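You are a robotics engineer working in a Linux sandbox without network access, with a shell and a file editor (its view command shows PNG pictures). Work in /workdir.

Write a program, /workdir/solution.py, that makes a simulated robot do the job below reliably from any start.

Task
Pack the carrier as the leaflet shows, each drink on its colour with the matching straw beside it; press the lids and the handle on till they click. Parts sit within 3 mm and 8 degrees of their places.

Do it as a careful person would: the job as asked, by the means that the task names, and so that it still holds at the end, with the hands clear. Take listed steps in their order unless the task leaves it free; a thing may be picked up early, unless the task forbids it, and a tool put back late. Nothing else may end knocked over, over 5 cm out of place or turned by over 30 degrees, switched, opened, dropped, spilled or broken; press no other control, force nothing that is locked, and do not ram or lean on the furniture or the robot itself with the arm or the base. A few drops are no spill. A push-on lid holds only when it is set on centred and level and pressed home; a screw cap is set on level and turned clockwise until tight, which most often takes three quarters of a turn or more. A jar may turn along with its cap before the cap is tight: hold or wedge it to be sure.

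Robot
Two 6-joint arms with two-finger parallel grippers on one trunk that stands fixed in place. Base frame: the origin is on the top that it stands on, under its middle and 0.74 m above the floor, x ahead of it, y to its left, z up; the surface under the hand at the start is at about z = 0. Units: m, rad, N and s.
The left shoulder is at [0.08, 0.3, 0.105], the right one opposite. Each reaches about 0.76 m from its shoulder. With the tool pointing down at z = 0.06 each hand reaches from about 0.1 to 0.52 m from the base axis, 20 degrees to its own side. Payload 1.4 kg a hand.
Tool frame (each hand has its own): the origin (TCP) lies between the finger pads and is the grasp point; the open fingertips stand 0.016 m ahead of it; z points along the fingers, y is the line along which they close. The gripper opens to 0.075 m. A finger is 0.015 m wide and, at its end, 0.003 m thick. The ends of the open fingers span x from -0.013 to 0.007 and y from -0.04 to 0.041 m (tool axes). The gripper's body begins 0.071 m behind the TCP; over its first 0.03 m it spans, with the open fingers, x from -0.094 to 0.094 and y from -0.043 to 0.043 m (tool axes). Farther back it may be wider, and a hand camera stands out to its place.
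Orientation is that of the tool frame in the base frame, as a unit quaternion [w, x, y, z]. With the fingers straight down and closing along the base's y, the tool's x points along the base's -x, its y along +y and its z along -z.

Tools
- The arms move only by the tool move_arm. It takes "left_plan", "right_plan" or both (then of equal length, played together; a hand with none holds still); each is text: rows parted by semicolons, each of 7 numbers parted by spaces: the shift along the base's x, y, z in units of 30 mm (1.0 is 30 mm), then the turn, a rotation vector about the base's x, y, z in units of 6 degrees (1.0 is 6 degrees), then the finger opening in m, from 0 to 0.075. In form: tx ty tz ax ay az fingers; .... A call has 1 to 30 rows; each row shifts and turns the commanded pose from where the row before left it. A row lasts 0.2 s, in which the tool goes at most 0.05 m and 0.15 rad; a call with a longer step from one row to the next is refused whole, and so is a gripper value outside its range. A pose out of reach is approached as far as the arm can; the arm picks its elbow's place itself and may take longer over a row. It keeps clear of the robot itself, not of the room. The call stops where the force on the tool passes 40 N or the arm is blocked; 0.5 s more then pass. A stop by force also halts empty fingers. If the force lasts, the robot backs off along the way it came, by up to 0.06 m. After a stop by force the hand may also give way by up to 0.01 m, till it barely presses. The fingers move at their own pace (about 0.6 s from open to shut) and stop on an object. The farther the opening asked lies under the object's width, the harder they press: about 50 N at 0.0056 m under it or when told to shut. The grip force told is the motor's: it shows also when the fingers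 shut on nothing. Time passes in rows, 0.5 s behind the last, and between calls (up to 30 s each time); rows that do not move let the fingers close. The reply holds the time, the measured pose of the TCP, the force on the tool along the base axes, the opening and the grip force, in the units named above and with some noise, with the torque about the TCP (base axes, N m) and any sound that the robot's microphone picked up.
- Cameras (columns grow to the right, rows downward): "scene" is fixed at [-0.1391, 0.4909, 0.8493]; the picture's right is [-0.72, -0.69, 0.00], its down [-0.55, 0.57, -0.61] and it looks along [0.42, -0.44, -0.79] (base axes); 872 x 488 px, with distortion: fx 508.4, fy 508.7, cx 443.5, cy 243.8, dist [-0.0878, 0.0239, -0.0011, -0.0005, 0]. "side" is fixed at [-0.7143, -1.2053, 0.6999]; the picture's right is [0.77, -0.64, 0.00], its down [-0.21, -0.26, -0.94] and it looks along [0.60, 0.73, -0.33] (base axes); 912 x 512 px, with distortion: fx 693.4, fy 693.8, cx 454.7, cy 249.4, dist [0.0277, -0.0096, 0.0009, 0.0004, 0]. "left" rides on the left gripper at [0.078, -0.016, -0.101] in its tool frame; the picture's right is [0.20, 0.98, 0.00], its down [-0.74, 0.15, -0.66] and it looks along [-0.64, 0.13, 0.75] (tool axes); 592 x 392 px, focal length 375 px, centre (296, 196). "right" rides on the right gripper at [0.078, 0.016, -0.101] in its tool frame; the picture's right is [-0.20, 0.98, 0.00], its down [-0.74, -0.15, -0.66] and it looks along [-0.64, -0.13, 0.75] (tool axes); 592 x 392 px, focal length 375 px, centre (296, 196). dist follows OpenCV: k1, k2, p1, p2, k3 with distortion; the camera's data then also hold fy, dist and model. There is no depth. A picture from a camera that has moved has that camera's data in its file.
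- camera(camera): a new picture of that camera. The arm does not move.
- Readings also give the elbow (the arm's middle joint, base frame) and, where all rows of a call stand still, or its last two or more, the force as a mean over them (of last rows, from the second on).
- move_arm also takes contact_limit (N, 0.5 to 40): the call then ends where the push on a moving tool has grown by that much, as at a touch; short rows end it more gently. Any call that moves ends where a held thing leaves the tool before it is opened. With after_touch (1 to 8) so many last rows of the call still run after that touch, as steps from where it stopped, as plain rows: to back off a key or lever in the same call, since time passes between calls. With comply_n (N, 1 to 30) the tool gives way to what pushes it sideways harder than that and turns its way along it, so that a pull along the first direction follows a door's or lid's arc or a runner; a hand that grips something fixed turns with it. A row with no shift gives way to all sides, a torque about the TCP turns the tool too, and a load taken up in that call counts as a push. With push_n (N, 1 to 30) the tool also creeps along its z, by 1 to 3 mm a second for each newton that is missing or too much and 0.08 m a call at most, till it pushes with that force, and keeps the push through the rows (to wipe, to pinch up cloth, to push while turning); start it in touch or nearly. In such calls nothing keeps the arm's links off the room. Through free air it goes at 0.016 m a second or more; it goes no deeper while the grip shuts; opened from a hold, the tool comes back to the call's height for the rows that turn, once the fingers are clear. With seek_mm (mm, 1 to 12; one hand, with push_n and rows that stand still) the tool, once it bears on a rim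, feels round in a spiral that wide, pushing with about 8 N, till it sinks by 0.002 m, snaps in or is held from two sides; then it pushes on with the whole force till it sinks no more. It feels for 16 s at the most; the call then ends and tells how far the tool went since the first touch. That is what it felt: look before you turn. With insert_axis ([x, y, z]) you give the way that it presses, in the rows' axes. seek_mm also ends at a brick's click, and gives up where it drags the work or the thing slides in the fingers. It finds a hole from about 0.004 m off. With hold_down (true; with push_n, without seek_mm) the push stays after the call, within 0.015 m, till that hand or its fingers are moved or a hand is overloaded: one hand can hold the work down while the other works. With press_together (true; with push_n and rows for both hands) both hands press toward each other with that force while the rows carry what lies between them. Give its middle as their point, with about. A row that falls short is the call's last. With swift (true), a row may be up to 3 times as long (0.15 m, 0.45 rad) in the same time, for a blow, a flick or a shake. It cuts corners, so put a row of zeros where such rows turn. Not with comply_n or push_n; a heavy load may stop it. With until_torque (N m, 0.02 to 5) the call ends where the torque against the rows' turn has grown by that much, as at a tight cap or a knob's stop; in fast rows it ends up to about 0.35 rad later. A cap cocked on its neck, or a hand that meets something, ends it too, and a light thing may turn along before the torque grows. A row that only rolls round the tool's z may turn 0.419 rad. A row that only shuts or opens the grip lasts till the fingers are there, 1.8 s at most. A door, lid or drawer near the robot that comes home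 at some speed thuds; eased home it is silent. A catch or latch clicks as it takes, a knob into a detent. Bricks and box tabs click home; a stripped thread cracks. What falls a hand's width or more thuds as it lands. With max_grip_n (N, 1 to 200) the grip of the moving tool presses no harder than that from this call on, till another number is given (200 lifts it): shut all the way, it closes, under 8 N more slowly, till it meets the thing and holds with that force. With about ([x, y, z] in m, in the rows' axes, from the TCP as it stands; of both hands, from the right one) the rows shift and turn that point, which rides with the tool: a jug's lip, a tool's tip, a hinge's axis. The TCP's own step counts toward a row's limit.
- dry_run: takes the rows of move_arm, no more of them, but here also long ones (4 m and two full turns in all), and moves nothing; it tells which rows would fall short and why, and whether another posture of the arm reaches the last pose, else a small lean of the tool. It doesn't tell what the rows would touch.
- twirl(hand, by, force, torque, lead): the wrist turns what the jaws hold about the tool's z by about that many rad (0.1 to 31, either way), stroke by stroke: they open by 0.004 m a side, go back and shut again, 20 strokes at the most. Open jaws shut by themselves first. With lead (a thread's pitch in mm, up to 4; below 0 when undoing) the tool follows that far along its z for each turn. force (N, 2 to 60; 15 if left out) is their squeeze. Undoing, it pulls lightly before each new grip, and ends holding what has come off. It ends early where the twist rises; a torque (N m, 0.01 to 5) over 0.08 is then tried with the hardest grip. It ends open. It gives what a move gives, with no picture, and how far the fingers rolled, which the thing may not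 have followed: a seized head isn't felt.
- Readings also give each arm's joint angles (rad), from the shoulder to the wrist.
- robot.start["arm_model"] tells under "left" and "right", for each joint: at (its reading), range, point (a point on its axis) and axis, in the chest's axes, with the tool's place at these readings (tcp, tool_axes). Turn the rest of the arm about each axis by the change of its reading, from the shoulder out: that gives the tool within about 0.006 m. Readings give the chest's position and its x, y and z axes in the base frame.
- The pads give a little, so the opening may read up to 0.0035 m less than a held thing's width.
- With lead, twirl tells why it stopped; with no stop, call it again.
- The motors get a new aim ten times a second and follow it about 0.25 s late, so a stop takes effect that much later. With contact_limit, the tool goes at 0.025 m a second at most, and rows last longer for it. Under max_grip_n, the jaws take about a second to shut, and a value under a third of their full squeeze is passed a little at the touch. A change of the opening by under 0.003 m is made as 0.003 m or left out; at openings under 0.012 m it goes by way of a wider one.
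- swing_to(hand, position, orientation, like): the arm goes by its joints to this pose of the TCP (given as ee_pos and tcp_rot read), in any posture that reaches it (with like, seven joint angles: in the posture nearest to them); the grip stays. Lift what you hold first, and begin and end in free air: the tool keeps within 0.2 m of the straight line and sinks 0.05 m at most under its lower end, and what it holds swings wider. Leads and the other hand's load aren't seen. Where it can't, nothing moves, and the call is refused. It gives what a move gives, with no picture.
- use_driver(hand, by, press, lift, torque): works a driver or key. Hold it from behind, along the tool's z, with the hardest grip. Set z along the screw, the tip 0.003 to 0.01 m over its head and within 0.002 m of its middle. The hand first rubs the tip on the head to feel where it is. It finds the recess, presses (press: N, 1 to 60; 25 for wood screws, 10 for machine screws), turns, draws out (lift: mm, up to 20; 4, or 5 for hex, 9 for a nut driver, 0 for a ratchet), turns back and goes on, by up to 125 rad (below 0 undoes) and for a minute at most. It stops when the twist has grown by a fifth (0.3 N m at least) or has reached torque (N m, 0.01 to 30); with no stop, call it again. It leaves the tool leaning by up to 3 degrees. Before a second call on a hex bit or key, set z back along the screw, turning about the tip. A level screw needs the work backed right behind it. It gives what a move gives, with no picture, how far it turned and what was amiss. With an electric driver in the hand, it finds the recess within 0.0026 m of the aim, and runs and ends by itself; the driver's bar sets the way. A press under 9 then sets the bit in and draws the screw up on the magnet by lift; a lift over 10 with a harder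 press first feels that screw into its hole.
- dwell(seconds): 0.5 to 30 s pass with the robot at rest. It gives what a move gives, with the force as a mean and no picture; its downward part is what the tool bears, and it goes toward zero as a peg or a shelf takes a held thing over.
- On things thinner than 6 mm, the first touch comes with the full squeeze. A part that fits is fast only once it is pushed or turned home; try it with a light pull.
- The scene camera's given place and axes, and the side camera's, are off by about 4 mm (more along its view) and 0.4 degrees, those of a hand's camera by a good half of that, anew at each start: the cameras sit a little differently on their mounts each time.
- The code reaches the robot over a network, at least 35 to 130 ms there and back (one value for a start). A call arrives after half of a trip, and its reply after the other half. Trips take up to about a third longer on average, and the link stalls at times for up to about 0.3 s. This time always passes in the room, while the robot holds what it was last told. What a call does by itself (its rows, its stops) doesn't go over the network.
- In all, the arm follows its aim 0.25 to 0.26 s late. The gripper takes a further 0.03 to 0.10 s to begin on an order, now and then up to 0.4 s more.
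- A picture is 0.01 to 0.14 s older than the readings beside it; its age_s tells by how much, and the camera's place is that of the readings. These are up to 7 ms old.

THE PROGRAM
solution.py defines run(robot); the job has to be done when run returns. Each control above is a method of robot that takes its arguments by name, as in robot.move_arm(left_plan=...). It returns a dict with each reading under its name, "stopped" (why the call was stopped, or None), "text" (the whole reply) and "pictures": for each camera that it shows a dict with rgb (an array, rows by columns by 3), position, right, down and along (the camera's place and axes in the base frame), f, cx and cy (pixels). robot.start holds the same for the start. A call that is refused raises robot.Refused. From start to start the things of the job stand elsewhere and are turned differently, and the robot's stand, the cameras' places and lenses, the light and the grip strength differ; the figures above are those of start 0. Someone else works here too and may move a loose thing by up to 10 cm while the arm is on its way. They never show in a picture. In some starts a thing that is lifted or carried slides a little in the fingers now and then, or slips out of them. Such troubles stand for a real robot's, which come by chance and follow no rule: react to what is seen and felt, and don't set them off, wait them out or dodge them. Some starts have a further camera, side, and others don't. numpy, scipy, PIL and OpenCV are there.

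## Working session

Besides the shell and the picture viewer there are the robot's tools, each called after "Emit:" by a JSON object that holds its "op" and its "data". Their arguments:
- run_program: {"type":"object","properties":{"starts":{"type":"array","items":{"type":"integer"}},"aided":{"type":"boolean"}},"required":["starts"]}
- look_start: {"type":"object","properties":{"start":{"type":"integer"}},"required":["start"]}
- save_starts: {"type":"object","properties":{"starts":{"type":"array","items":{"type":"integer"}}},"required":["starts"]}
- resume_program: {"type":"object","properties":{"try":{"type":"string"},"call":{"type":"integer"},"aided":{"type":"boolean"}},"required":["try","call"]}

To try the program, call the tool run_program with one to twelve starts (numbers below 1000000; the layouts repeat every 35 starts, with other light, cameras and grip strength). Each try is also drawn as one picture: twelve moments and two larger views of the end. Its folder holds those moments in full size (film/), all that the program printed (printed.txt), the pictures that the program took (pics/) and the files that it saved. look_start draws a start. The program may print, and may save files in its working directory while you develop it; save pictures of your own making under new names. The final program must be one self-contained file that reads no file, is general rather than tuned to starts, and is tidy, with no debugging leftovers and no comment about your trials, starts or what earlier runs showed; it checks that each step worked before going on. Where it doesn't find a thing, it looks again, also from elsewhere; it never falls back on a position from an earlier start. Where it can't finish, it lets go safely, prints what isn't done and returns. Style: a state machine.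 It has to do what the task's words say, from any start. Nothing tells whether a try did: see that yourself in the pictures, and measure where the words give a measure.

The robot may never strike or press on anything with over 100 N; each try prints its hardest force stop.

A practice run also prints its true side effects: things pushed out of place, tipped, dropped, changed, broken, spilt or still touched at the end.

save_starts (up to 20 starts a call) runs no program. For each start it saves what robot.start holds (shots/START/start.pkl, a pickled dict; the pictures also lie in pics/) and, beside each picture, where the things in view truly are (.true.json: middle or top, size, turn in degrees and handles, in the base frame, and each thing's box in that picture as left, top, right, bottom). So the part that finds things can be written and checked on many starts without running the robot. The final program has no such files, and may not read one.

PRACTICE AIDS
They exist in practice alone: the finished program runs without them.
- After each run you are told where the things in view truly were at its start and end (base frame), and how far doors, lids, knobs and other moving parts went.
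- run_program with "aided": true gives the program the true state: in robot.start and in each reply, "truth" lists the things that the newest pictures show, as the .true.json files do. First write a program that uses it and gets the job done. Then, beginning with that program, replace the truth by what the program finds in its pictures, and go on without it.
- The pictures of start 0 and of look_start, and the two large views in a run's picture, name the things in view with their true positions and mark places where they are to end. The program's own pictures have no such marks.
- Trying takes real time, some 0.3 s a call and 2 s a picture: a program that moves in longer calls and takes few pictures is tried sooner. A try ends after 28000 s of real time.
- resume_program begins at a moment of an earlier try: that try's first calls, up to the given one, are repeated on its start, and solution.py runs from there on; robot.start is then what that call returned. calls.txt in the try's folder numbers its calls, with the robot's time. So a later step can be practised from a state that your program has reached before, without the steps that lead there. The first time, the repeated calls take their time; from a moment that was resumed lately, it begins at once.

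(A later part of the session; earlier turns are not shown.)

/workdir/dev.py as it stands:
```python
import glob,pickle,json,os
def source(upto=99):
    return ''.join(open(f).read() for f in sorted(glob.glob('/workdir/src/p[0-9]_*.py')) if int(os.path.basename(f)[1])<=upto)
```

```bash
cd /workdir && sed -n 1790,2059p solution.py; cat mont.py
```

```text
        idle = [arm for arm in self.arms if self.pilot.load(arm) is None]
        blind = [arm for arm in idle if not self.belief.carrier_views[arm]]
        for thing in self.belief.things:
            thing.vain_looks = thing.vain_looks + 1 if not thing.found or thing is self.carrier and blind else 0
        wanted = [thing for thing in self.belief.things if 0 < thing.vain_looks <= MOST_LOOKS]
        self.pilot.floor = TALLEST if wanted else 0.0
        if not wanted:
            self.times_seen[:] = 0
            return State.CHOOSE
        if blind and self.carrier in wanted and self.carrier.local is not None and not self.carrier.missing:
            seen = self.pilot.inspect(blind, apply(self.belief.where(self.carrier), CARRIER.rims["rim"][0][::8]), (0.2, 0.32))
        else:
            seen = self.pilot.inspect(idle, TABLE_GRID, (0.24, 0.38), self.interest(wanted))
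        if seen:
            self.times_seen += self.belief.sees(*seen, TABLE_GRID)
        return State.SURVEY

    def on_choose(self):
        """Picks the next seat of the leaflet's current step, and the best way to fill it."""
        if self.holding():
            return State.CARRY
        self.task = self.part = None
        waiting = [task for task in self.tasks if task.setbacks < MOST_SETBACKS and self.spare_parts(task) and not self.done(task)]
        if not waiting:
            return State.INSPECT
        self.task = min(waiting, key=lambda task: (task.step, task.setbacks // 3, -self.belief.where(task.seat)[0, 3]))
        seat, whim, self.troubles = self.task.seat, 0.5 * max(0, self.task.setbacks - 1), 0
        for part in sorted(self.spare_parts(self.task), key=lambda part: self.belief.offset(part, seat)[0]):
            pushable = part.kind.crown and self.sits(part, seat) and self.task.setbacks % 4 != 3
            self.part, self.plan = part, pushable and best_push(self.belief, part, seat, whim) or best_plan(self.belief, part, seat, whim)
            if self.plan:
                break
        else:
            self.part.missing = self.part.parent is None
            return self.setback("no grip reaches both the part and its seat", State.SURVEY)
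        self.arm, self.goal = self.plan.arm, self.plan.goal
        self.arm.heard = ""
        self.belief.heed = [self.carrier, self.part, self.task.seat.host]
        return State.APPROACH if self.plan.grip else State.TOUCH

    def on_approach(self):
        """Brings the open fingers round the part, looking again at each stage."""
        arm, part = self.arm, self.part
        planned, first_look = self.belief.where(part), self.belief.looks + 1
        self.pilot.park(self.other_arm())
        arm.set_jaws(self.plan.opening)
        if not self.pilot.travel(arm, self.pilot.space(arm).joints(self.grasp_pose(BACK_OFF))):
            return self.setback("no way to the part", State.SURVEY)
        for back in (0.03, 0.0):
            self.belief.look(arm)
            part.missing |= back == 0 and part.parent is None and part.seen_at < first_look
            if part.missing or norm(apply(self.belief.where(part) - planned, part.kind.skin), axis=1).max() > 0.02:
                return self.setback("the part isn't where it was")
            if self.done(self.task):
                return State.RECOVER
            self.pilot.slide(arm, self.grasp_pose(back))
        return State.GRASP

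    def on_grasp(self):
        arm, part, grip = self.arm, self.part, self.plan.grip
        self.belief.look(arm)
        if norm(self.pilot.error(arm, self.grasp_pose(), np.zeros(3))[:3]) > 0.018:
            return self.setback("the part isn't between the fingers")
        axes = np.kron(np.eye(2), self.grasp_pose()[:3, :3].T)
        self.pilot.settle(arm, self.grasp_pose(), np.zeros(3), tolerance((1.8, 1.0, 1.8), (1.2, 3, 1.2)) @ axes)
        arm.set_jaws(0, part.kind.squeeze)
        if abs(arm.opening / MM - grip.width) > 6:
            part.missing = True
            return self.setback(f"the fingers closed to {arm.opening / MM:.0f} mm")
        resting = part.parent is self.goal.host and part.kind.press and self.sits(part, self.goal)
        self.spin = about(UP, np.pi * (self.belief.where(part)[:3, 0] @ self.belief.where(self.goal)[:3, 0] < 0))
        if part.kind.round:
            self.spin = about(UP, twist_of(inverse(self.belief.where(self.goal)) @ self.belief.where(part))[5])
        self.clear_height = self.belief.where(part)[2, 3] + lift_height(part)
        self.belief.leave_stand(part)
        self.belief.take(part, arm, grip)
        arm.gripped = min(way.width for way in part.kind.grips) * MM
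        self.task.clicked, self.entries, self.misses, self.troubles = None, 0, 0, 0
        return State.PRESS if resting else State.LIFT

    def on_lift(self):
        """Raises the part, and once more if it is seen to have slid down in the fingers."""
        for _ in range(2):
            short = self.clear_height - self.belief.where(self.part)[2, 3]
            if short > 0.012:
                self.pilot.slide(self.arm, pose(short * UP) @ self.belief.where(self.arm))
                self.belief.look(self.arm)
        return State.CARRY

    def on_carry(self):
        """Takes the part to just over its goal, turned the way that leaves the hand most room."""
        if self.troubles >= 3:
            self.goal = self.part.home
        elif self.carrier.missing:
            return self.setback("the carrier isn't where it was", State.SURVEY)
        self.pilot.park(self.other_arm())
        space, turns = self.pilot.space(self.arm), spins(self.part.kind)
        costs = self.seat_efforts(turns)
        for k in np.argsort(costs)[:4]:
            self.spin = turns[k]
            if np.isfinite(costs[k]) and self.pilot.travel(self.arm, space.joints(self.seat_pose(self.hover_height()))):
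                self.entries = 0
                return State.ALIGN
        return self.setback("no way to the seat")

    def on_show(self):
        """Holds a part out between the arms, where the other hand can see how it sits in the fingers."""
        space = self.pilot.space(self.arm)
        shifts, turns = RANDOM.uniform(-1, 1, (2, 600, 3)) * [[[0.07, 0.12, 0.08]], [[0, 0, np.pi]]]
        tools = pose(BETWEEN_ARMS + shifts, turns) @ inverse(self.in_hand())
        costs = space.effort(tools[:, None], least=0.015) + 10 * norm(shifts, axis=1)
        if np.isfinite(costs.min()) and self.pilot.travel(self.arm, space.joints(tools[costs.argmin()])):
            self.look_from_aside()
        return State.CARRY

    def on_align(self):
        """Measures the part against its goal, with the other hand's camera too if need be, and centres it over the rim.
        One that keeps missing is tried a little to each side."""
        arm, part, goal = self.arm, self.part, self.goal
        self.belief.look(arm)
        sideways, _, tilt = self.belief.offset(part, goal)
        if goal.host and (self.carrier.missing or goal.host.missing) or sideways > 0.02 or tilt > 12 * DEG:
            return self.setback("the part isn't over its seat")
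        self.pilot.slide(arm, self.entry_pose())
        self.belief.look(arm)
        if self.in_doubt() or self.entries > 0:
            self.look_from_aside()
        if self.misses and np.isinf(self.seat_efforts(self.spin[None])[0]):
            return self.setback("the part has shifted in the fingers, which leaves the hand no room")
        search = pose(SEARCH_STEPS[(self.misses - 3) % len(SEARCH_STEPS)] * (self.misses >= 3))
        scale = tolerance((0.8, 0.8, 2.5), (1.5, 1.5, 10 if part.kind.round else 0.8))
        self.entries += 1
        left_over = self.pilot.settle(arm, search @ self.entry_pose(), self.in_hand()[:3, 3], scale, tries=12)
        return State.INSERT if left_over < 1.5 + 0.5 * self.entries else State.WITHDRAW

    def on_insert(self):
        arm, part, goal = self.arm, self.part, self.goal
        self.pilot.dip(arm, self.in_hand()[:3, 3], self.belief.offset(part, goal)[1] - max(goal.depth - 14 * MM, -2 * MM))
        if goal.depth > 0.01 and self.belief.offset(part, goal)[1] < goal.depth - 4 * MM:
            self.pilot.slide(arm, self.seat_pose(-3 * MM), SLOW / 2)
        self.belief.look(arm)
        if not self.entered() and self.in_doubt():
            self.look_from_aside()
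        if self.entered():
            return State.PRESS if part.kind.press and goal is self.task.seat else State.RELEASE
        if goal.host and goal.depth > 0.01:
            self.belief.feel_rim(part, goal)
        return State.WITHDRAW

    def on_touch(self):
        """Sets the shut fingertips on a part that sits in its seat but hasn't clicked."""
        arm = self.arm

        def over(height):
            return pose(height * UP) @ self.grasp_pose()

        self.pilot.park(self.other_arm())
        if not self.pilot.travel(arm, self.pilot.space(arm).joints(over(BACK_OFF / 2))):
            return self.setback("no way to the part", State.SURVEY)
        arm.set_jaws(0, 25)
        self.belief.look(arm)
        self.pilot.slide(arm, over(8 * MM))
        self.belief.look(arm)
        if self.part.missing or not self.sits(self.part, self.goal):
            return self.setback("the part isn't where it was")
        tip = apply(inverse(self.plan.hold), self.part.kind.crown * UP[None])[0]
        self.pilot.settle(arm, self.pilot.before_dip(arm, over(0), tip, 5 * MM), tip, tolerance((1.2, 1.2, 2.5), 5))
        self.pilot.dip(arm, tip, 7 * MM)
        return State.PRESS

    def on_press(self):
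        """Presses ever harder until the click. Without one the part is let go, so that it settles, and is pressed another way."""
        arm = self.arm
        start, strain = arm.aim.copy(), self.pilot.strain(arm, self.in_hand()[:3, 3], -UP)
        most = min(self.part.kind.press, MOST_STRAIN / np.abs(strain).max())
        steps_left = 2
        for level in np.linspace(0.25, 1, 7) * most if most > LEAST_PRESS else []:
            arm.send(np.linspace(arm.aim, start + level * strain, 4)[1:])
            steps_left -= self.clicked()
            if not steps_left:
                break
        arm.relax()
        if self.clicked():
            return State.RELEASE
        self.belief.look(arm)
        return State.WITHDRAW if self.holding() and not self.entered() else State.RELEASE

    def on_withdraw(self):
        """Lifts a part off the rim for another try; a drink that it has tilted drops back."""
        goal = self.goal
        self.pilot.slide(self.arm, pose((goal.depth + HOVER - self.belief.offset(self.part, goal)[1]) * UP) @ self.belief.where(self.arm))
        if goal.host and goal.host.seats:
            self.belief.give(goal.host, goal.host.seats[0])
        self.misses += 1
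        if self.misses % 4 == 2 and not self.seen_from_aside:
            return self.setback("the part doesn't go in, and the other hand can't see it there", State.SHOW)
        return State.ALIGN if self.entries < 4 else self.setback("the part doesn't go in")

    def on_release(self):
        arm = self.arm
        self.belief.give(self.part, self.goal)
        if self.plan.grip:
            arm.set_jaws(arm.opening + JAW_ROOM * (0.6 if self.goal.host else 1), self.part.kind.squeeze)
        self.pilot.back_off(arm)
        return State.CHECK

    def on_check(self):
        """Sees that the part is where it was left."""
        first_look = self.belief.looks + 1
        self.belief.look(self.arm)
        for _ in range(2):
            if self.part.seen_at < first_look:
                self.look_at([self.part])
        if self.done(self.task):
            return State.SURVEY
        if self.goal is not self.task.seat or self.sits(self.part, self.goal) and not self.part.missing:
            return self.setback("set down, to be taken up another way", State.SURVEY)
        return self.setback("the part doesn't sit in its place", State.SURVEY)

    def on_recover(self):
        """Gets the hand clear after trouble."""
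        if self.part is None:
            return State.SURVEY
        arm = self.arm
        arm.relax()
        if (self.holding() or not self.plan.grip) and self.clicked():
            return State.RELEASE
        if self.holding() and self.troubles >= 6:
            return State.LET_GO
        if self.holding():
            self.pilot.ease(arm, max(0.01, self.goal.depth + HOVER - self.belief.offset(self.part, self.goal)[1]) * UP)
            return State.SURVEY
        if self.part.parent is arm:
            self.belief.lose(self.part)
        arm.set_jaws(max(self.plan.opening, arm.opening + JAW_ROOM / 2))
        self.pilot.ease(arm, -BACK_OFF * self.belief.where(arm)[:3, 2])
        return State.SURVEY

    def on_let_go(self):
        """Lowers a part that can't be brought anywhere as far as it goes, and leaves it there."""
        if self.troubles < 8:
            self.pilot.ease(self.arm, -0.2 * UP)
        self.arm.set_jaws(self.plan.opening)
        return State.RECOVER

    def on_inspect(self):
        """Looks the packed carrier over once more."""
        self.belief.heed, first_look = self.belief.things, self.belief.looks + 1
        done = [task for task in self.tasks if self.done(task)]
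        self.inspections += 1
        for _ in range(4):
            unseen = [thing for thing in self.belief.things if thing.parent is not None and thing.seen_at < first_look]
            if unseen:
                self.look_at(unseen)
        return State.FINISH if self.inspections > 2 or all(self.done(task) for task in done) else State.SURVEY

    def on_finish(self):
        """Leaves both hands empty and clear of the work."""
        for arm in self.arms:
            with contextlib.suppress(Blocked):
                if arm.gripped:
                    self.pilot.ease(arm, -0.2 * UP)
                    arm.set_jaws(arm.opening + JAW_ROOM)
                    self.belief.lose(self.pilot.load(arm))
                self.pilot.park(arm)
        return State.DONE


def run(robot):
    Job(robot).run()
import sys, cv2, numpy as np
def mont(files, out, cols=2, scale=1.0, labels=None):
    ims=[]
    for i,f in enumerate(files):
        im=cv2.imread(f) if isinstance(f,str) else f
        if scale!=1: im=cv2.resize(im,None,fx=scale,fy=scale,interpolation=cv2.INTER_AREA if scale<1 else cv2.INTER_CUBIC)
        im=im.copy()
        cv2.putText(im,labels[i] if labels else (f[-34:] if isinstance(f,str) else str(i)),(4,14),cv2.FONT_HERSHEY_SIMPLEX,0.45,(0,255,255),1)
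        ims.append(im)
    h=max(i.shape[0] for i in ims); w=max(i.shape[1] for i in ims)
    rows=(len(ims)+cols-1)//cols
    M=np.zeros((rows*h,cols*w,3),np.uint8)
    for k,im in enumerate(ims):
        M[(k//cols)*h:(k//cols)*h+im.shape[0],(k%cols)*w:(k%cols)*w+im.shape[1]]=im
    cv2.imwrite(out,M)
if __name__=='__main__':
    mont(sys.argv[4:],sys.argv[1],int(sys.argv[2]),float(sys.argv[3]))
```

```bash
cd /workdir && P=runs/040_start183/pics && python mont.py /tmp/m1.png 5 0.5 $P/{218,220,223,233,236,238,245,247,252,254,256,260,265,267,272,274,276,285,287,289}_right.png && python mont.py /tmp/m2.png 5 0.5 $P/{463,466,469,471,473,477,480,499,501,503,508,510,512,516,520,522,530,533,538,540}_right.png
```

```text
(no output)
```

View /tmp/m1.png

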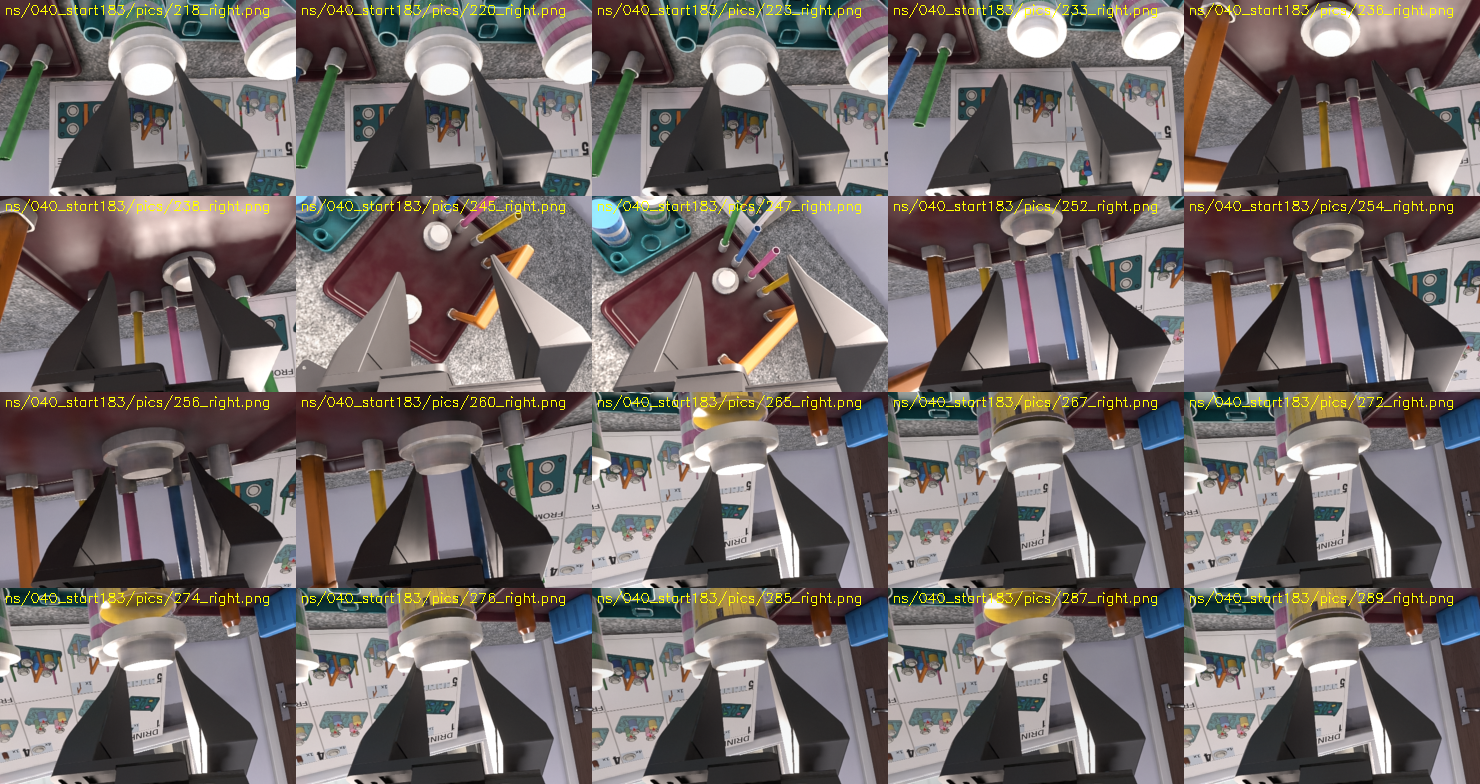

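View /tmp/m2.png

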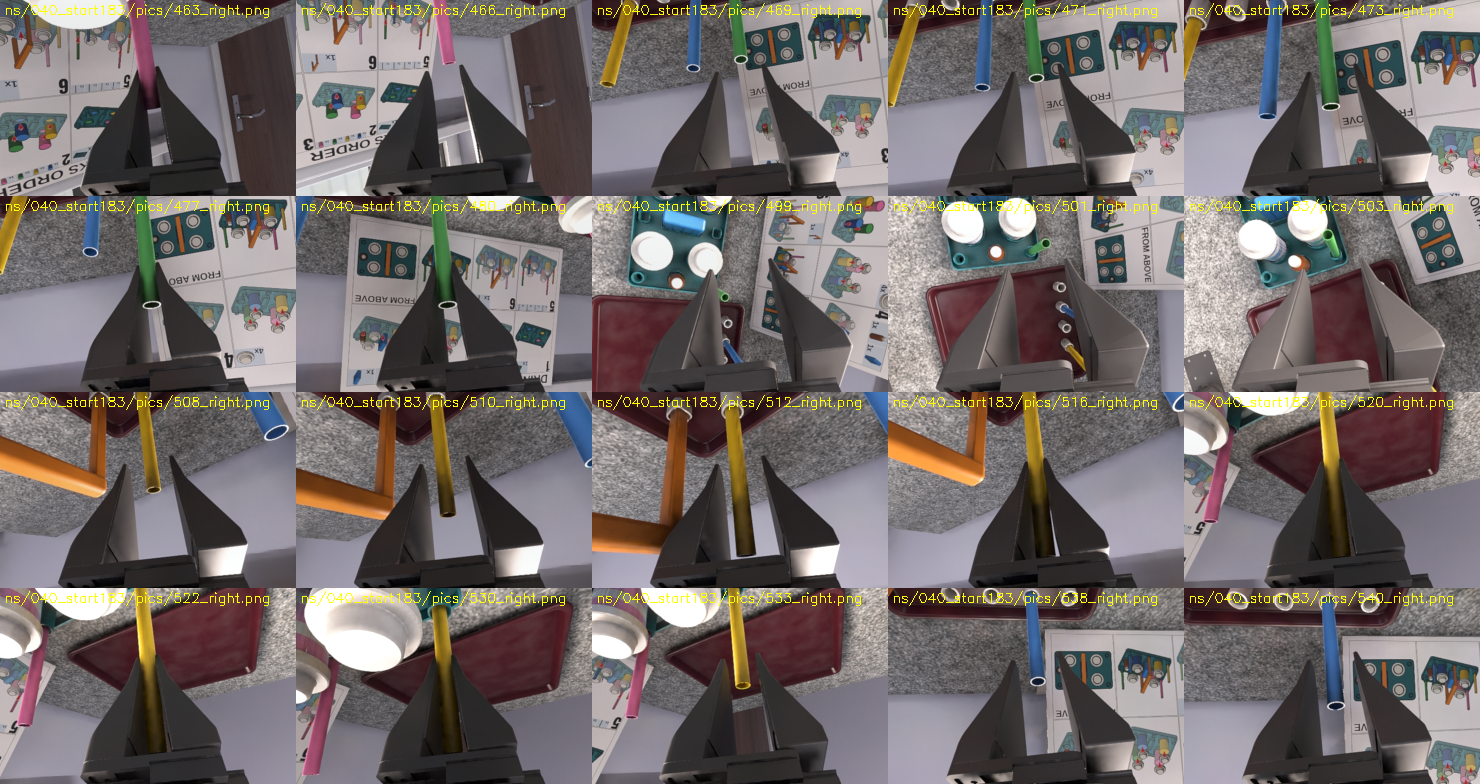

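```bash
cd /workdir && cat rp.py | head -80; ls; sed -n 425,470p runs/040_start183/calls.txt
```

```text
# replay a run's looks with the current vision code.  python rp.py run [v] ; import for helpers
from dev import source
import glob,sys,os
exec(source(9));exec(open('devlib.py').read());exec(open('tail.py').read())
def events(run):
    E=[]
    for f in sorted(glob.glob(f'runs/{run}/st/*.pkl')):
        nm=os.path.basename(f)
        if nm.startswith('look') or nm.split('_')[1][:-4] in('LIFT','RELEASE'):
            d=load(f);d['name']=nm;E.append(d)
    return sorted(E,key=lambda d:(d['n'],'state' in d))
def replay(run,upto=10**9):
    E=events(run);j0=E[0]['job'];arms=j0.arms;things,tasks=leaflet();b=Belief(arms,things);N={t.name:t for t in things}
    for d in E:
        j=d['job']
        for a,o in zip(arms,j.arms):a.q,a.aim,a.opening=o.q.copy(),o.aim.copy(),o.opening
        part=task=None
        if j.part is not None and j.part.local is not None:
            part=N[j.part.name];task=next(t for t in tasks if t.name==j.task.name)
            if part.kind is LID:
                c=[t for t in b.known() if t.kind is LID];part=min(c,key=lambda t:norm(b.where(t)[:3,3]-j.belief.where(j.part)[:3,3])) if c else None
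            task.part=part
        if 'state' in d:
            arm=arms[j.arms.index(j.arm)]
            if part is None or part.local is None:continue
            if d['state']=='LIFT':b.take(part,arm,j.plan.grip);b.leave_stand(part)
            else:b.give(part,task.host,task.local)
            continue
        arm=next(a for a in arms if a.side==d['side']);arm.shoot=lambda:d['pic'];b.heed=[part,b.carrier]
        if b.looks>=upto:return
        v=b.look(arm);yield d,b,arm,v,part,task
def true_pose(x):return pose(x['centre'][:2]+[x['foot_top_z'][0]],[0,0,x['yaw']*DEG])
if __name__=='__main__':
    run=sys.argv[1];V=len(sys.argv)>2
    if V:trace_absorb()
    os.makedirs(f'runs/rp/ov',exist_ok=True);U=[];M={};errs={}
    for d,b,arm,v,part,task in replay(run):
        cv2.imwrite('runs/rp/ov/%03d.jpg'%b.looks,overlay(b,arm,v),[1,92]);U.append(sum(t.local is None for t in b.things))
        for t in b.known():
            if t.missing:M.setdefault(t.name,[]).append(b.looks)
        o=''
        if part is not None and part.local is not None and isinstance(part.parent,Arm) and norm((inverse(b.where(task.host)@task.local)@b.where(part))[:2,3])<.02:
            x,y=nearest(b,part,d['truth']),nearest(b,task.host,d['truth'])
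            if x[0] and y[0]:e=(x[1]-y[1])*1000;errs.setdefault(part.kind.name,[]).append(np.r_[e,np.degrees(np.arccos(b.where(part)[2,2]))-x[0]['tilt'],b.looks]);o=e
        if V:print('look',b.looks,arm.side,part and part.name,o,[t.name for t in b.known() if t.missing])
    print(run,'unknown',U[:U.index(0)+1] if 0 in U else U[:35],[t.name for t in b.things if t.local is None],'missing',M)
    for k,e in errs.items():e=np.array(e);print('  ',k,len(e),'mean',e.mean(0)[:4],'rms',np.sqrt((e**2).mean(0))[:4],'worst',e[norm(e[:,:2],axis=1).argmax()])
an1.py
an10.py
an11.py
an12.py
an13.py
an14.py
an15.py
an16.py
an17.py
an18.py
an19.py
an2.py
an20.py
an21.py
an22.py
an23.py
an24.py
an25.py
an26.py
an27.py
an28.py
an29.py
an3.py
an30.py
an31.py
an32.py
an4.py
an40.py
an41.py
an42.py
an43.py
an44.py
an45.py
an46.py
an47.py
an48.py
an49.py
an5.py
an50.py
an51.py
an52.py
an53.py
an54.py
an55.py
an56.py
an57.py
an58.py
an59.py
an6.py
an60.py
an61.py
an62.py
an63.py
an64.py
an65.py
an66.py
an67.py
an68.py
an69.py
an7.py
an70.py
an71.py
an72.py
an73.py
an74.py
an75.py
an76.py
an77.py
an78.py
an79.py
an8.py
an80.py
an81.py
an9.py
ba.py
ba2.py
body.pkl
chk.py
dev.py
devlib.py
e1.py
e10.py
e11.py
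e12.py
e13.py
e14.py
e15.py
e16.py
e17.py
e18.py
e19.py
e2.py
e20.py
e21.py
e22.py
e23.py
e24.py
e25.py
e26.py
e27.py
e3.py
e4.py
e5.py
e6.py
e7.py
e8.py
e9.py
ed.py
explib.py
f1.pkl
f2.pkl
final_v1.py
final_v2.py
final_v3.py
final_v4.py
final_v5.py
fit2.py
fit3.py
fitfinger.py
fitshape.py
g.npy
hook1.py
hook2.py
hook3.py
hookcam.py
kin.py
lg.py
mk.py
mont.py
o1.txt
o2.txt
ov.py
pics
reach.py
rp.py
runs
shots
sm.py
solution.py
src
src_bak1
src_bak10
src_bak11
src_bak12
src_bak13
src_bak14
src_bak15
src_bak2
src_bak3
src_bak4
src_bak5
src_bak6
src_bak7
src_bak8
src_bak9
start0
t1.py
tags.py
tail.py
tb.py
tm.py
tplan.py
tplan_a.txt
tplan_b.txt
tplan_old.txt
tplan_out.txt
view
vis0.py
zoom.py
425 671.6 s camera
426 672.6 s move_arm
427 674.8 s move_arm
428 677.9 s move_arm
429 678.0 s camera
430 680.8 s move_arm
431 681.7 s move_arm
432 681.8 s camera
433 683.1 s move_arm
434 684.8 s move_arm
435 685.8 s move_arm
436 687.6 s move_arm
437 688.5 s move_arm
438 690.3 s move_arm
439 691.3 s move_arm
440 693.1 s move_arm
441 694.0 s move_arm
442 696.0 s move_arm
443 697.0 s move_arm
444 701.9 s move_arm
445 702.9 s move_arm
446 703.6 s move_arm
447 704.5 s move_arm
448 707.3 s move_arm
449 711.9 s move_arm
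450 711.9 s camera
451 714.3 s move_arm
452 714.3 s camera
453 716.9 s move_arm
454 716.9 s camera
455 718.9 s move_arm
456 722.8 s move_arm
457 724.6 s move_arm
458 724.7 s camera
459 726.8 s move_arm
460 726.8 s camera
461 728.9 s move_arm
462 729.0 s camera
463 729.9 s move_arm
464 732.0 s move_arm
465 734.8 s move_arm
466 734.8 s camera
467 738.1 s move_arm
468 743.5 s move_arm
469 745.6 s move_arm
470 745.6 s camera
```

```bash
cd /workdir && sed -n 1640,1790p solution.py
```

```text
    tasks = [into_carrier(2, drinks[colour], WELLS[colour]) for colour in COLOURS]
    tasks += [Task(f"lid of the {colour} drink", 3, lids, Seat(drinks[colour], pose(LID_SEAT * UP), LID.depth)) for colour in COLOURS]
    tasks += [into_carrier(4, Thing("bottle", BOTTLE), (107, 0)), into_carrier(4, Thing("ice pack", PACK), (0, 0))]
    tasks += [into_carrier(5, Thing(f"{colour} straw", straw(colour)), SOCKETS[colour]) for colour in COLOURS]
    tasks += [into_carrier(6, Thing("handle", HANDLE), (0, 0))]
    return [carrier] + list(dict.fromkeys(part for task in tasks for part in task.parts)), tasks


def tolerance(shift_mm, turn_deg):
    """The matrix that scales an error so that it is one at these sizes."""
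    return np.sqrt(inverse(spread(shift_mm, turn_deg)))


class Job:
    """The state machine. Each state is a method that returns the next state."""

    def __init__(self, robot):
        self.arms = [Arm(robot, side) for side in JOINT_SIGN]
        things, self.tasks = leaflet()
        self.belief = Belief(self.arms, things)
        self.pilot = Pilot(self.belief)
        self.carrier = self.belief.carrier
        self.times_seen = np.zeros(len(TABLE_GRID))
        self.task = self.part = self.plan = self.arm = self.goal = None
        self.spin = np.eye(4)               # how the part is turned in its seat
        self.clear_height = 0.0             # at which the part is free of where it stood
        self.entries = 0                    # since the part was brought over its goal
        self.misses = self.troubles = 0     # with the present grip
        self.seen_from_aside = False
        self.stray_setbacks = self.inspections = 0

    def run(self, state=State.RAISE):
        while state is not State.DONE:
            try:
                state = getattr(self, f"on_{state.name.lower()}")()
            except (Blocked, np.linalg.LinAlgError) as trouble:
                for arm in self.arms:
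                    arm.adrift = True       # a stop resets the aims of both arms
                state = self.setback(trouble)
        for task in self.tasks:
            if not self.done(task):
                print(f"not done: {task.name}")

    # ---- helpers

    def setback(self, why, then=State.RECOVER):
        print(f"{self.task.name if self.task else 'looking round'}: {why}")
        self.troubles += 1
        if self.task:
            self.task.setbacks += 1
        else:
            self.stray_setbacks += 1
        return then if max(self.troubles, self.stray_setbacks) < 2 * MOST_SETBACKS else State.FINISH

    def sits(self, part, seat):
        sideways, up, tilt = self.belief.offset(part, seat)
        return sideways < 5 * MM and up < max(5 * MM, 0.4 * seat.depth) and tilt < 8 * DEG

    def done(self, task):
        return any(part.parent is task.seat.host and not part.missing and (task.clicked is part if part.kind.press else self.sits(part, task.seat))
                   for part in task.parts)

    def spare_parts(self, task):
        """The parts that a task could be done with now."""
        host = task.seat.host
        ready = host.local is not None and not host.missing and (host is self.carrier or host.parent is self.carrier)
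        parts = [part for part in task.parts if ready and part.local is not None and not part.missing and part.parent in (None, host)]
        return [part for part in parts if part.parent is host] or parts

    def holding(self):
        return self.part is not None and self.part.parent is self.arm and self.arm.gripped > 0

    def clicked(self):
        if self.part.kind.press and self.goal is self.task.seat and "snap" in self.arm.heard:
            self.task.clicked = self.part
        return self.task.clicked is self.part

    def entered(self):
        """Whether the part in the hand has gone down into its goal."""
        sideways, up, tilt = self.belief.offset(self.part, self.goal)
        upright = self.belief.where(self.part)[2, 2] > np.cos(6 * DEG)
        return up < max(3.6 * MM, 0.3 * self.goal.depth) and (self.goal.host is None or sideways < 4 * MM and tilt < 5 * DEG and upright)

    def other_arm(self):
        return next(arm for arm in self.arms if arm is not self.arm)

    def grasp_pose(self, back=0.0):
        return self.belief.where(self.part) @ self.plan.hold @ pose(-back * UP)

    def in_hand(self):
        return inverse(self.belief.where(self.arm)) @ self.belief.where(self.part)

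    def seat_pose(self, height):
        """The tool's pose with the part that high over its goal."""
        return pose(height * UP) @ self.belief.where(self.goal) @ self.spin @ inverse(self.in_hand())

    def hover_height(self):
        return self.goal.depth + self.part.kind.droop + HOVER

    def seat_efforts(self, turns):
        """The cost of setting the part down, turned in these ways, and of leaving it; infinite where the hand has no room."""
        space = Space(self.belief, self.arm, self.arm.opening + JAW_ROOM / 2, ignore=[self.part])
        return space.effort(pick_stages(self.belief.where(self.goal) @ turns @ inverse(self.in_hand()), self.hover_height()), least=0.0)

    def entry_pose(self):
        """The tool's pose just over the goal's rim, from which a dip takes the part in squarely."""
        return self.pilot.before_dip(self.arm, self.seat_pose(self.goal.depth - 2 * MM), self.in_hand()[:3, 3], 7 * MM)

    def look_at(self, parts):
        """Looks at parts from a new place."""
        targets = np.vstack([apply(self.belief.where(part), part.kind.skin[RANDOM.integers(len(part.kind.skin), size=30)]) for part in parts])
        self.pilot.inspect(self.arms, targets, (0.17, 0.32))

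    def in_doubt(self):
        return self.goal.host is not None and norm(self.belief.doubt(self.part, self.goal.host)[:2]) > 0.9 * MM

    def look_from_aside(self):
        """Has the free hand look at the held part, at its foot above all, across the other camera's line of sight."""
        skin, where = self.part.kind.skin, self.belief.where(self.part)
        shuns = unit(where[:3, 3] - self.belief.camera(self.arm)[:3, 3])
        targets, weights = apply(where, skin), np.exp(-skin[:, 2] / 0.03)
        self.seen_from_aside = any(self.pilot.inspect([self.other_arm()], targets, distances, weights, shuns=shuns, squint=squint)
                                   for distances, squint in (((0.15, 0.3), 0.0), ((0.25, 0.45), 0.0), ((0.2, 0.42), 30 * DEG)))
        self.pilot.park(self.other_arm())

    def interest(self, wanted):
        """How much a look at each point of the table's grid is worth."""
        def near(things, radius):
            places = np.array([self.belief.where(thing)[:3, 3] for thing in things]).reshape(-1, 1, 3)
            return np.exp(-0.5 * (norm((TABLE_GRID - places)[..., :2], axis=2) / radius) ** 2).max(0, initial=0)

        if self.carrier.local is None:
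            return np.exp(-np.abs(TABLE_GRID - [0.35, 0.1, 0]).sum(1) / 0.1) * 0.3 ** self.times_seen
        loose = [thing for thing in self.belief.known() if thing.parent is None and thing is not self.carrier]
        missing = [thing for thing in wanted if thing.missing]
        worth = 0.01 + any(thing.local is None for thing in wanted) * (0.15 + near(loose, 0.07))
        worth += 3 * near(missing, 0.06) + 0.3 * near(missing, 0.2)
        worth += 3 * near([thing for thing in wanted if thing.local is not None and not thing.missing], 0.03)
        return worth * 0.3 ** self.times_seen

    # ---- states

    def on_raise(self):
        for arm in self.arms:
            arm.follow([arm.q - 0.5 * np.eye(6)[1]], LADEN)
            arm.set_jaws(OPEN)
        return State.SURVEY

    def on_survey(self):
        """Looks round until every part has been seen twice, and the carrier by both hands."""
        idle = [arm for arm in self.arms if self.pilot.load(arm) is None]
```

```bash
cd /workdir && cat mk.py; cat tail.py | head -120; cat runs/040_start183/pics/480_right.json; grep -n "RANDOM =" solution.py
```

```text
import sys
from dev import source
# python mk.py final | python mk.py dev "CFG overrides"
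s=source(9)
if sys.argv[1]!='final': s+='\n# ======== dev tail\n'+open('/workdir/devlib.py').read()+open('/workdir/tail.py').read()+'\n'+'\n'.join(sys.argv[2:])+'\n'
open('/workdir/solution.py','w').write(s);compile(s,'s','exec')
import os,sys,traceback,types
STOP_STEP=99;MAX_REC=4;RESUME=None;HOOK=lambda *a:0
class Spy:
    def __init__(s,robot):
        s.r=robot;s.Refused=robot.Refused;s.start=robot.start;s.n=0;s.truth=[];s.t=0;s.calls=[];s.F=0
    def __getattr__(s,k):
        f=getattr(s.r,k)
        def g(**kw):
            s.n+=1;r=f(**kw)
            if 'time' in r:s.t=r['time']
            if r.get('pictures'):s.truth=r.get('truth') or [];s.pic=r['pictures']
            if k!='camera':
                s.F=np.array(r[(kw.get('hand') or next(x for x in kw if x.endswith('_plan'))[:-5])+'_wrist_force'])
                ex=[l for l in r['text'].split('\n') if l.strip() and 'stops so far' not in l and not l.split(':')[0].replace('left_','').replace('right_','') in('time','ee_pos','tcp_rot','wrist_force','mean force','wrist_torque','opening','gripper_force','joint angles','elbow','head pan, tilt','chest position','chest axes') and 'joints allow' not in l]
                if ex or r['stopped']:LOG('   TEXT',r['stopped'],ex)
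            return r
        return g
_lf=None
def LOG(*a):
    global _lf
    if _lf is None:_lf=open('log.txt','w')
    _lf.write(' '.join(str(x) for x in a)+'\n');_lf.flush()
class Pk(pickle.Pickler):
    def persistent_id(s,o):
        if isinstance(o,Spy):return 'robot'
        if isinstance(o,Kind):return 'kind:'+o.name+':'+str(o.solids[0].colour)
        if isinstance(o,type) and o.__name__ in OWN:return 'cls:'+o.__name__
OWN=('Job','Task','Thing','Arm','Belief','Pilot','Plan','Grip','Solid','Seat')
def save(job,name,**kw):
    with open(name,'wb') as f:Pk(f).dump(dict(job=job,**kw))
def load(name,robot=None):
    K={'kind:'+t.kind.name+':'+str(t.kind.solids[0].colour):t.kind for t in leaflet()[0]}
    class U(pickle.Unpickler):
        def persistent_load(s,p):return robot if p=='robot' else globals()[p[4:]] if p.startswith('cls:') else K[p]
    return U(open(name,'rb')).load()
Pk.reducer_override=lambda s,o:(_new,(type(o),),o.__dict__) if type(o).__name__ in OWN and not isinstance(o,type) else NotImplemented
import copyreg;_new=copyreg.__newobj__
def run(robot):
    spy=Spy(robot);os.makedirs('ov',exist_ok=True);os.makedirs('st',exist_ok=True);state=State.RAISE
    if RESUME:
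        LOG('resume')
        d=load(RESUME,spy);job=d['job'];state=State[d['state']];spy.n=d['n']
    else: job=Job(spy)
    b=job.belief;_look=Belief.look;trace_absorb(LOG)
    def rel(t,h):
        x,y=nearest(b,t,spy.truth),nearest(b,h,spy.truth)
        return None if x[0] is None or y[0] is None else (x[1]-y[1])*1000
    def look(s,arm):
        t0=time.process_time();_shoot=arm.shoot
        def shoot():
            p=_shoot();del arm.shoot;save(job,'st/look%03d.pkl'%(s.looks+1),side=arm.side,pic={k:v for k,v in p.items()},truth=spy.truth,n=spy.n);return p
        arm.shoot=shoot;v=_look(s,arm);cv2.imwrite('ov/%03d.jpg'%s.looks,overlay(s,arm,v),[1,92]);o=''
        if job.part is not None and job.part.local is not None:
            x,e=nearest(b,job.part,spy.truth);o='part %s seen %d'%(job.part.name,job.part.seen_at==s.looks)
            if x:o+=' true %s tilt %s yaw %s err-vs-host %s'%(np.array(x['centre'])*1000,x['tilt'],x['yaw'],rel(job.part,job.task.seat.host))
            if job.part.parent is not None:
                L=inverse(b.where(job.goal))@b.where(job.part);o+=' | off %s tilt %.1f doubt %s'%(L[:3,3]*1000,b.offset(job.part,job.goal)[2]/DEG,b.doubt(job.part,job.goal.host)[:3]*1000)
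        LOG('  look',s.looks,arm.side,'%.1fs'%(time.process_time()-t0),o,'missing',[t.name for t in s.known() if t.missing],'unknown',sum(t.local is None for t in s.things));return v
    Belief.look=look
    _sight=Belief.sight
    def sight(s,view,arm,t):
        w0=inverse(s.where(t.parent))@s.where(t);_sight(s,view,arm,t);d=twist_of(inverse(w0)@inverse(s.where(t.parent))@s.where(t))
        if t.sightings>3 and (norm(d[:3])>4*MM or norm(d[3:5])>3*DEG):LOG('  SHIFT',t.name,'held' if isinstance(t.parent,Arm) else 'seat' if t.parent else 'table',d[:3]*1000,d[3:]/DEG)
    Belief.sight=sight
    _settle=Pilot.settle
    def settle(s,arm,tool,point,scale,*a,**k):
        n=spy.n;e0=s.error(arm,tool,point);r=_settle(s,arm,tool,point,scale,*a,**k);e=s.error(arm,tool,point)
        LOG('  settle %d steps'%(spy.n-n),e0[:3]*1000,e0[3:]/DEG,'->',e[:3]*1000,e[3:]/DEG,'%.1f'%r);return r
    Pilot.settle=settle
    _send=Arm.send
    def send(a,aims,**k):
        q0=a.q.copy()
        try:_send(a,aims,**k)
        finally:
            spy.calls.append(dict(n=spy.n,side=a.side,q0=q0,q=a.q.copy(),aim=a.aim.copy(),rows=len(aims),F=spy.F,op=a.opening,state=cur[0]))
            if cur[0] in('TOUCH','PRESS','INSERT','LIFT','RELEASE','WITHDRAW'):LOG('   send',len(aims),'tcp',b.where(a)[:3,3]*1000,'lag',(a.aim-a.q)*1000,'F',spy.F,'op %.1f'%(a.opening*1000))
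    Arm.send=send;cur=['']
    def wrap(st):
        f=getattr(Job,'on_'+st.name.lower())
        def g(s):
            cur[0]=st.name;save(job,'st/%04d_%s.pkl'%(spy.n,st.name),state=st.name,n=spy.n);HOOK(s,st,spy)
            LOG(st.name,'call',spy.n,'t %.0f'%spy.t,(s.task.name+' '+s.arm.side+' lean %.0f grip %s %s op %.1f'%(np.degrees(np.arctan2(-s.plan.hold[2,0],-s.plan.hold[2,2])),s.plan.grip and s.plan.grip.point,'' if s.goal is s.task.seat else 'SPOT',s.arm.opening*1000)) if s.task and s.plan else '')
            if st is State.APPROACH and s.task.step>STOP_STEP:return State.DONE
            return f(s)
        setattr(Job,'on_'+st.name.lower(),g)
    for st in State:
        if st is not State.DONE:wrap(st)
    _sb=Job.setback
    def sb(s,why,*a):LOG('SETBACK',why);return _sb(s,why,*a)
    Job.setback=sb
    _r=Job.on_recover;cnt=[0]
    def rec(s):
        cnt[0]+=1
        return State.DONE if cnt[0]>MAX_REC else _r(s)
    Job.on_recover=rec
    try:job.run(state)
    except Exception:LOG(traceback.format_exc());print(traceback.format_exc()[-600:])
    pickle.dump(spy.calls,open('calls.pkl','wb'));print('done',sum(job.done(t) for t in job.tasks),'calls',spy.n,'looks',b.looks)
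{"position": [0.3125, -0.1471, 0.2554], "right": [-0.2936, 0.9531, 0.0743], "down": [0.4343, 0.0638, 0.8986], "along": [0.8516, 0.2961, -0.4326], "f": 374.8, "cx": 296.0, "cy": 196.0, "age_s": 0.022}22:RANDOM = np.random.default_rng(0)
```

```bash
cd /workdir && P=runs/040_start183/pics && python mont.py /tmp/m3.png 2 1.2 $P/{473,477,480,499}_right.png
```

```text
(no output)
```

View /tmp/m3.png

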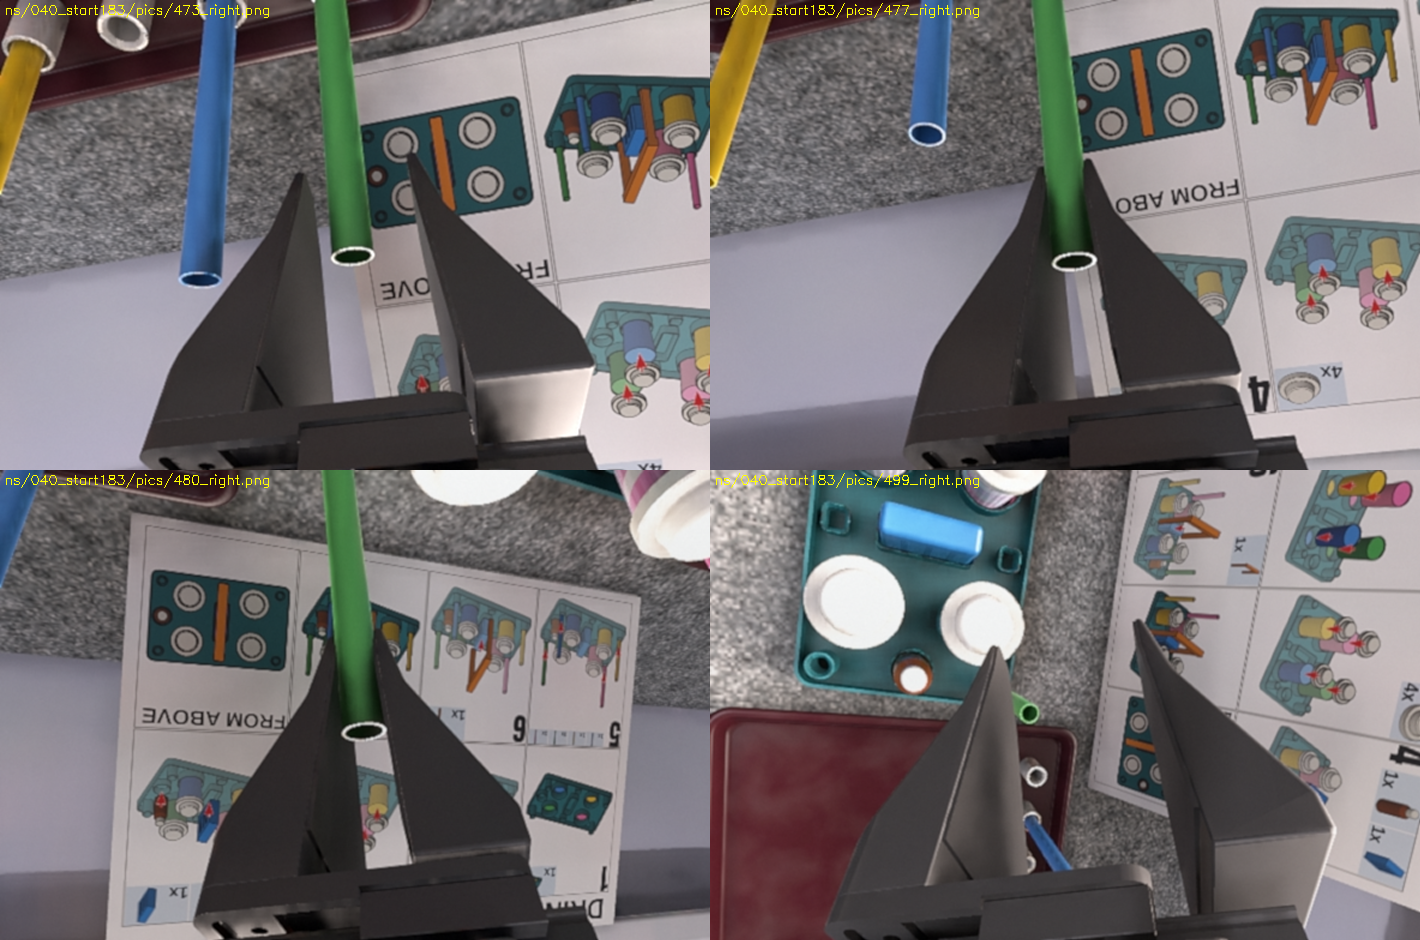

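```bash
cd /workdir && python mk.py dev "MAX_REC=99" && grep -n "class Belief" -A 420 src/p5*.py | sed -n 1,5p; ls src; wc -l src/*
```

```text
74:class Belief:
75-    """An iterated Kalman filter over both arms' calibration and all parts' poses."""
76-
77-    def __init__(self, arms, things):
78-        self.arms, self.things = arms, things
p1_geometry.py
p2_parts.py
p3_vision.py
p4_arm.py
p5_belief.py
p6_plan.py
p7_pilot.py
p8_job.py
   208 src/p1_geometry.py
   116 src/p2_parts.py
   311 src/p3_vision.py
   133 src/p4_arm.py
   381 src/p5_belief.py
   343 src/p6_plan.py
   112 src/p7_pilot.py
   455 src/p8_job.py
  2059 total
```

Emit:
{"op": "run_program", "data": {"starts": [183], "aided": true}}

```text
start 183: the program ran to its end; ended at 910 s after 559 calls; force stops 0; side effects: none; picture: runs/041_start183/film.png
truly, at the start (base frame, m): cup carrier middle [0.356, -0.001, 0.022], turned -92.0 degrees; jelly drink middle [0.251, 0.27, 0.046], turned -93.0 degrees; wide straw middle [0.47, -0.285, 0.078], turned -90.0 degrees; jelly drink middle [0.341, 0.381, 0.046], turned -93.0 degrees; wide straw middle [0.47, -0.195, 0.078], turned -90.0 degrees; jelly drink middle [0.336, 0.266, 0.046], turned -93.0 degrees; wide straw middle [0.47, -0.331, 0.078], turned -90.0 degrees; jelly drink middle [0.257, 0.385, 0.046], turned -93.0 degrees; wide straw middle [0.47, -0.24, 0.078], turned -90.0 degrees; tall ice pack middle [0.436, 0.376, 0.038], turned -93.0 degrees; syrup bottle middle [0.431, 0.261, 0.039], turned -93.0 degrees; drink lid middle [0.265, -0.207, 0.014], turned -90.0 degrees; drink lid middle [0.265, -0.295, 0.014], turned -90.0 degrees; drink lid middle [0.36, -0.207, 0.014], turned -90.0 degrees; drink lid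 middle [0.36, -0.295, 0.014], turned -90.0 degrees; carrier handle middle [0.38, -0.38, 0.074], turned -90.0 degrees
truly, at the end (base frame, m): cup carrier middle [0.356, -0.001, 0.022], turned -92.0 degrees; jelly drink middle [0.4, 0.06, 0.05], turned -140.0 degrees; wide straw middle [0.427, 0.108, 0.082], turned -47.0 degrees; jelly drink middle [0.395, -0.062, 0.05], turned -154.0 degrees; wide straw middle [0.463, -0.124, 0.015], turned -55.0 degrees; jelly drink middle [0.314, 0.063, 0.05], turned -125.0 degrees; wide straw middle [0.295, 0.113, 0.082], turned 12.0 degrees; jelly drink middle [0.309, -0.059, 0.05], turned -170.0 degrees; wide straw middle [0.285, -0.109, 0.082], turned -48.0 degrees; tall ice pack middle [0.356, 0.0, 0.042], turned -92.0 degrees; syrup bottle middle [0.353, -0.108, 0.043], turned -146.0 degrees; drink lid middle [0.395, -0.062, 0.097], turned -93.0 degrees; drink lid middle [0.309, -0.059, 0.097], turned -106.0 degrees; drink lid middle [0.4, 0.06, 0.097], turned -47.0 degrees; drink lid middle [0.314, 0.063, 0.097], turned -34.0 degrees; carrier handle middle [0.356, -0.001, 0.078], turned -92.0 degrees
green straw: the part isn't over its seat
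green straw: no way to the seat
green straw: no way to the seat
green straw: no way to the seat
green straw: no way to the seat
green straw: no way to the seat
green straw: no grip reaches both the part and its seat
green straw: no grip reaches both the part and its seat
green straw: no grip reaches both the part and its seat
green straw: no grip reaches both the part and its seat
not done: green straw
done 14 calls 559 looks 151
```

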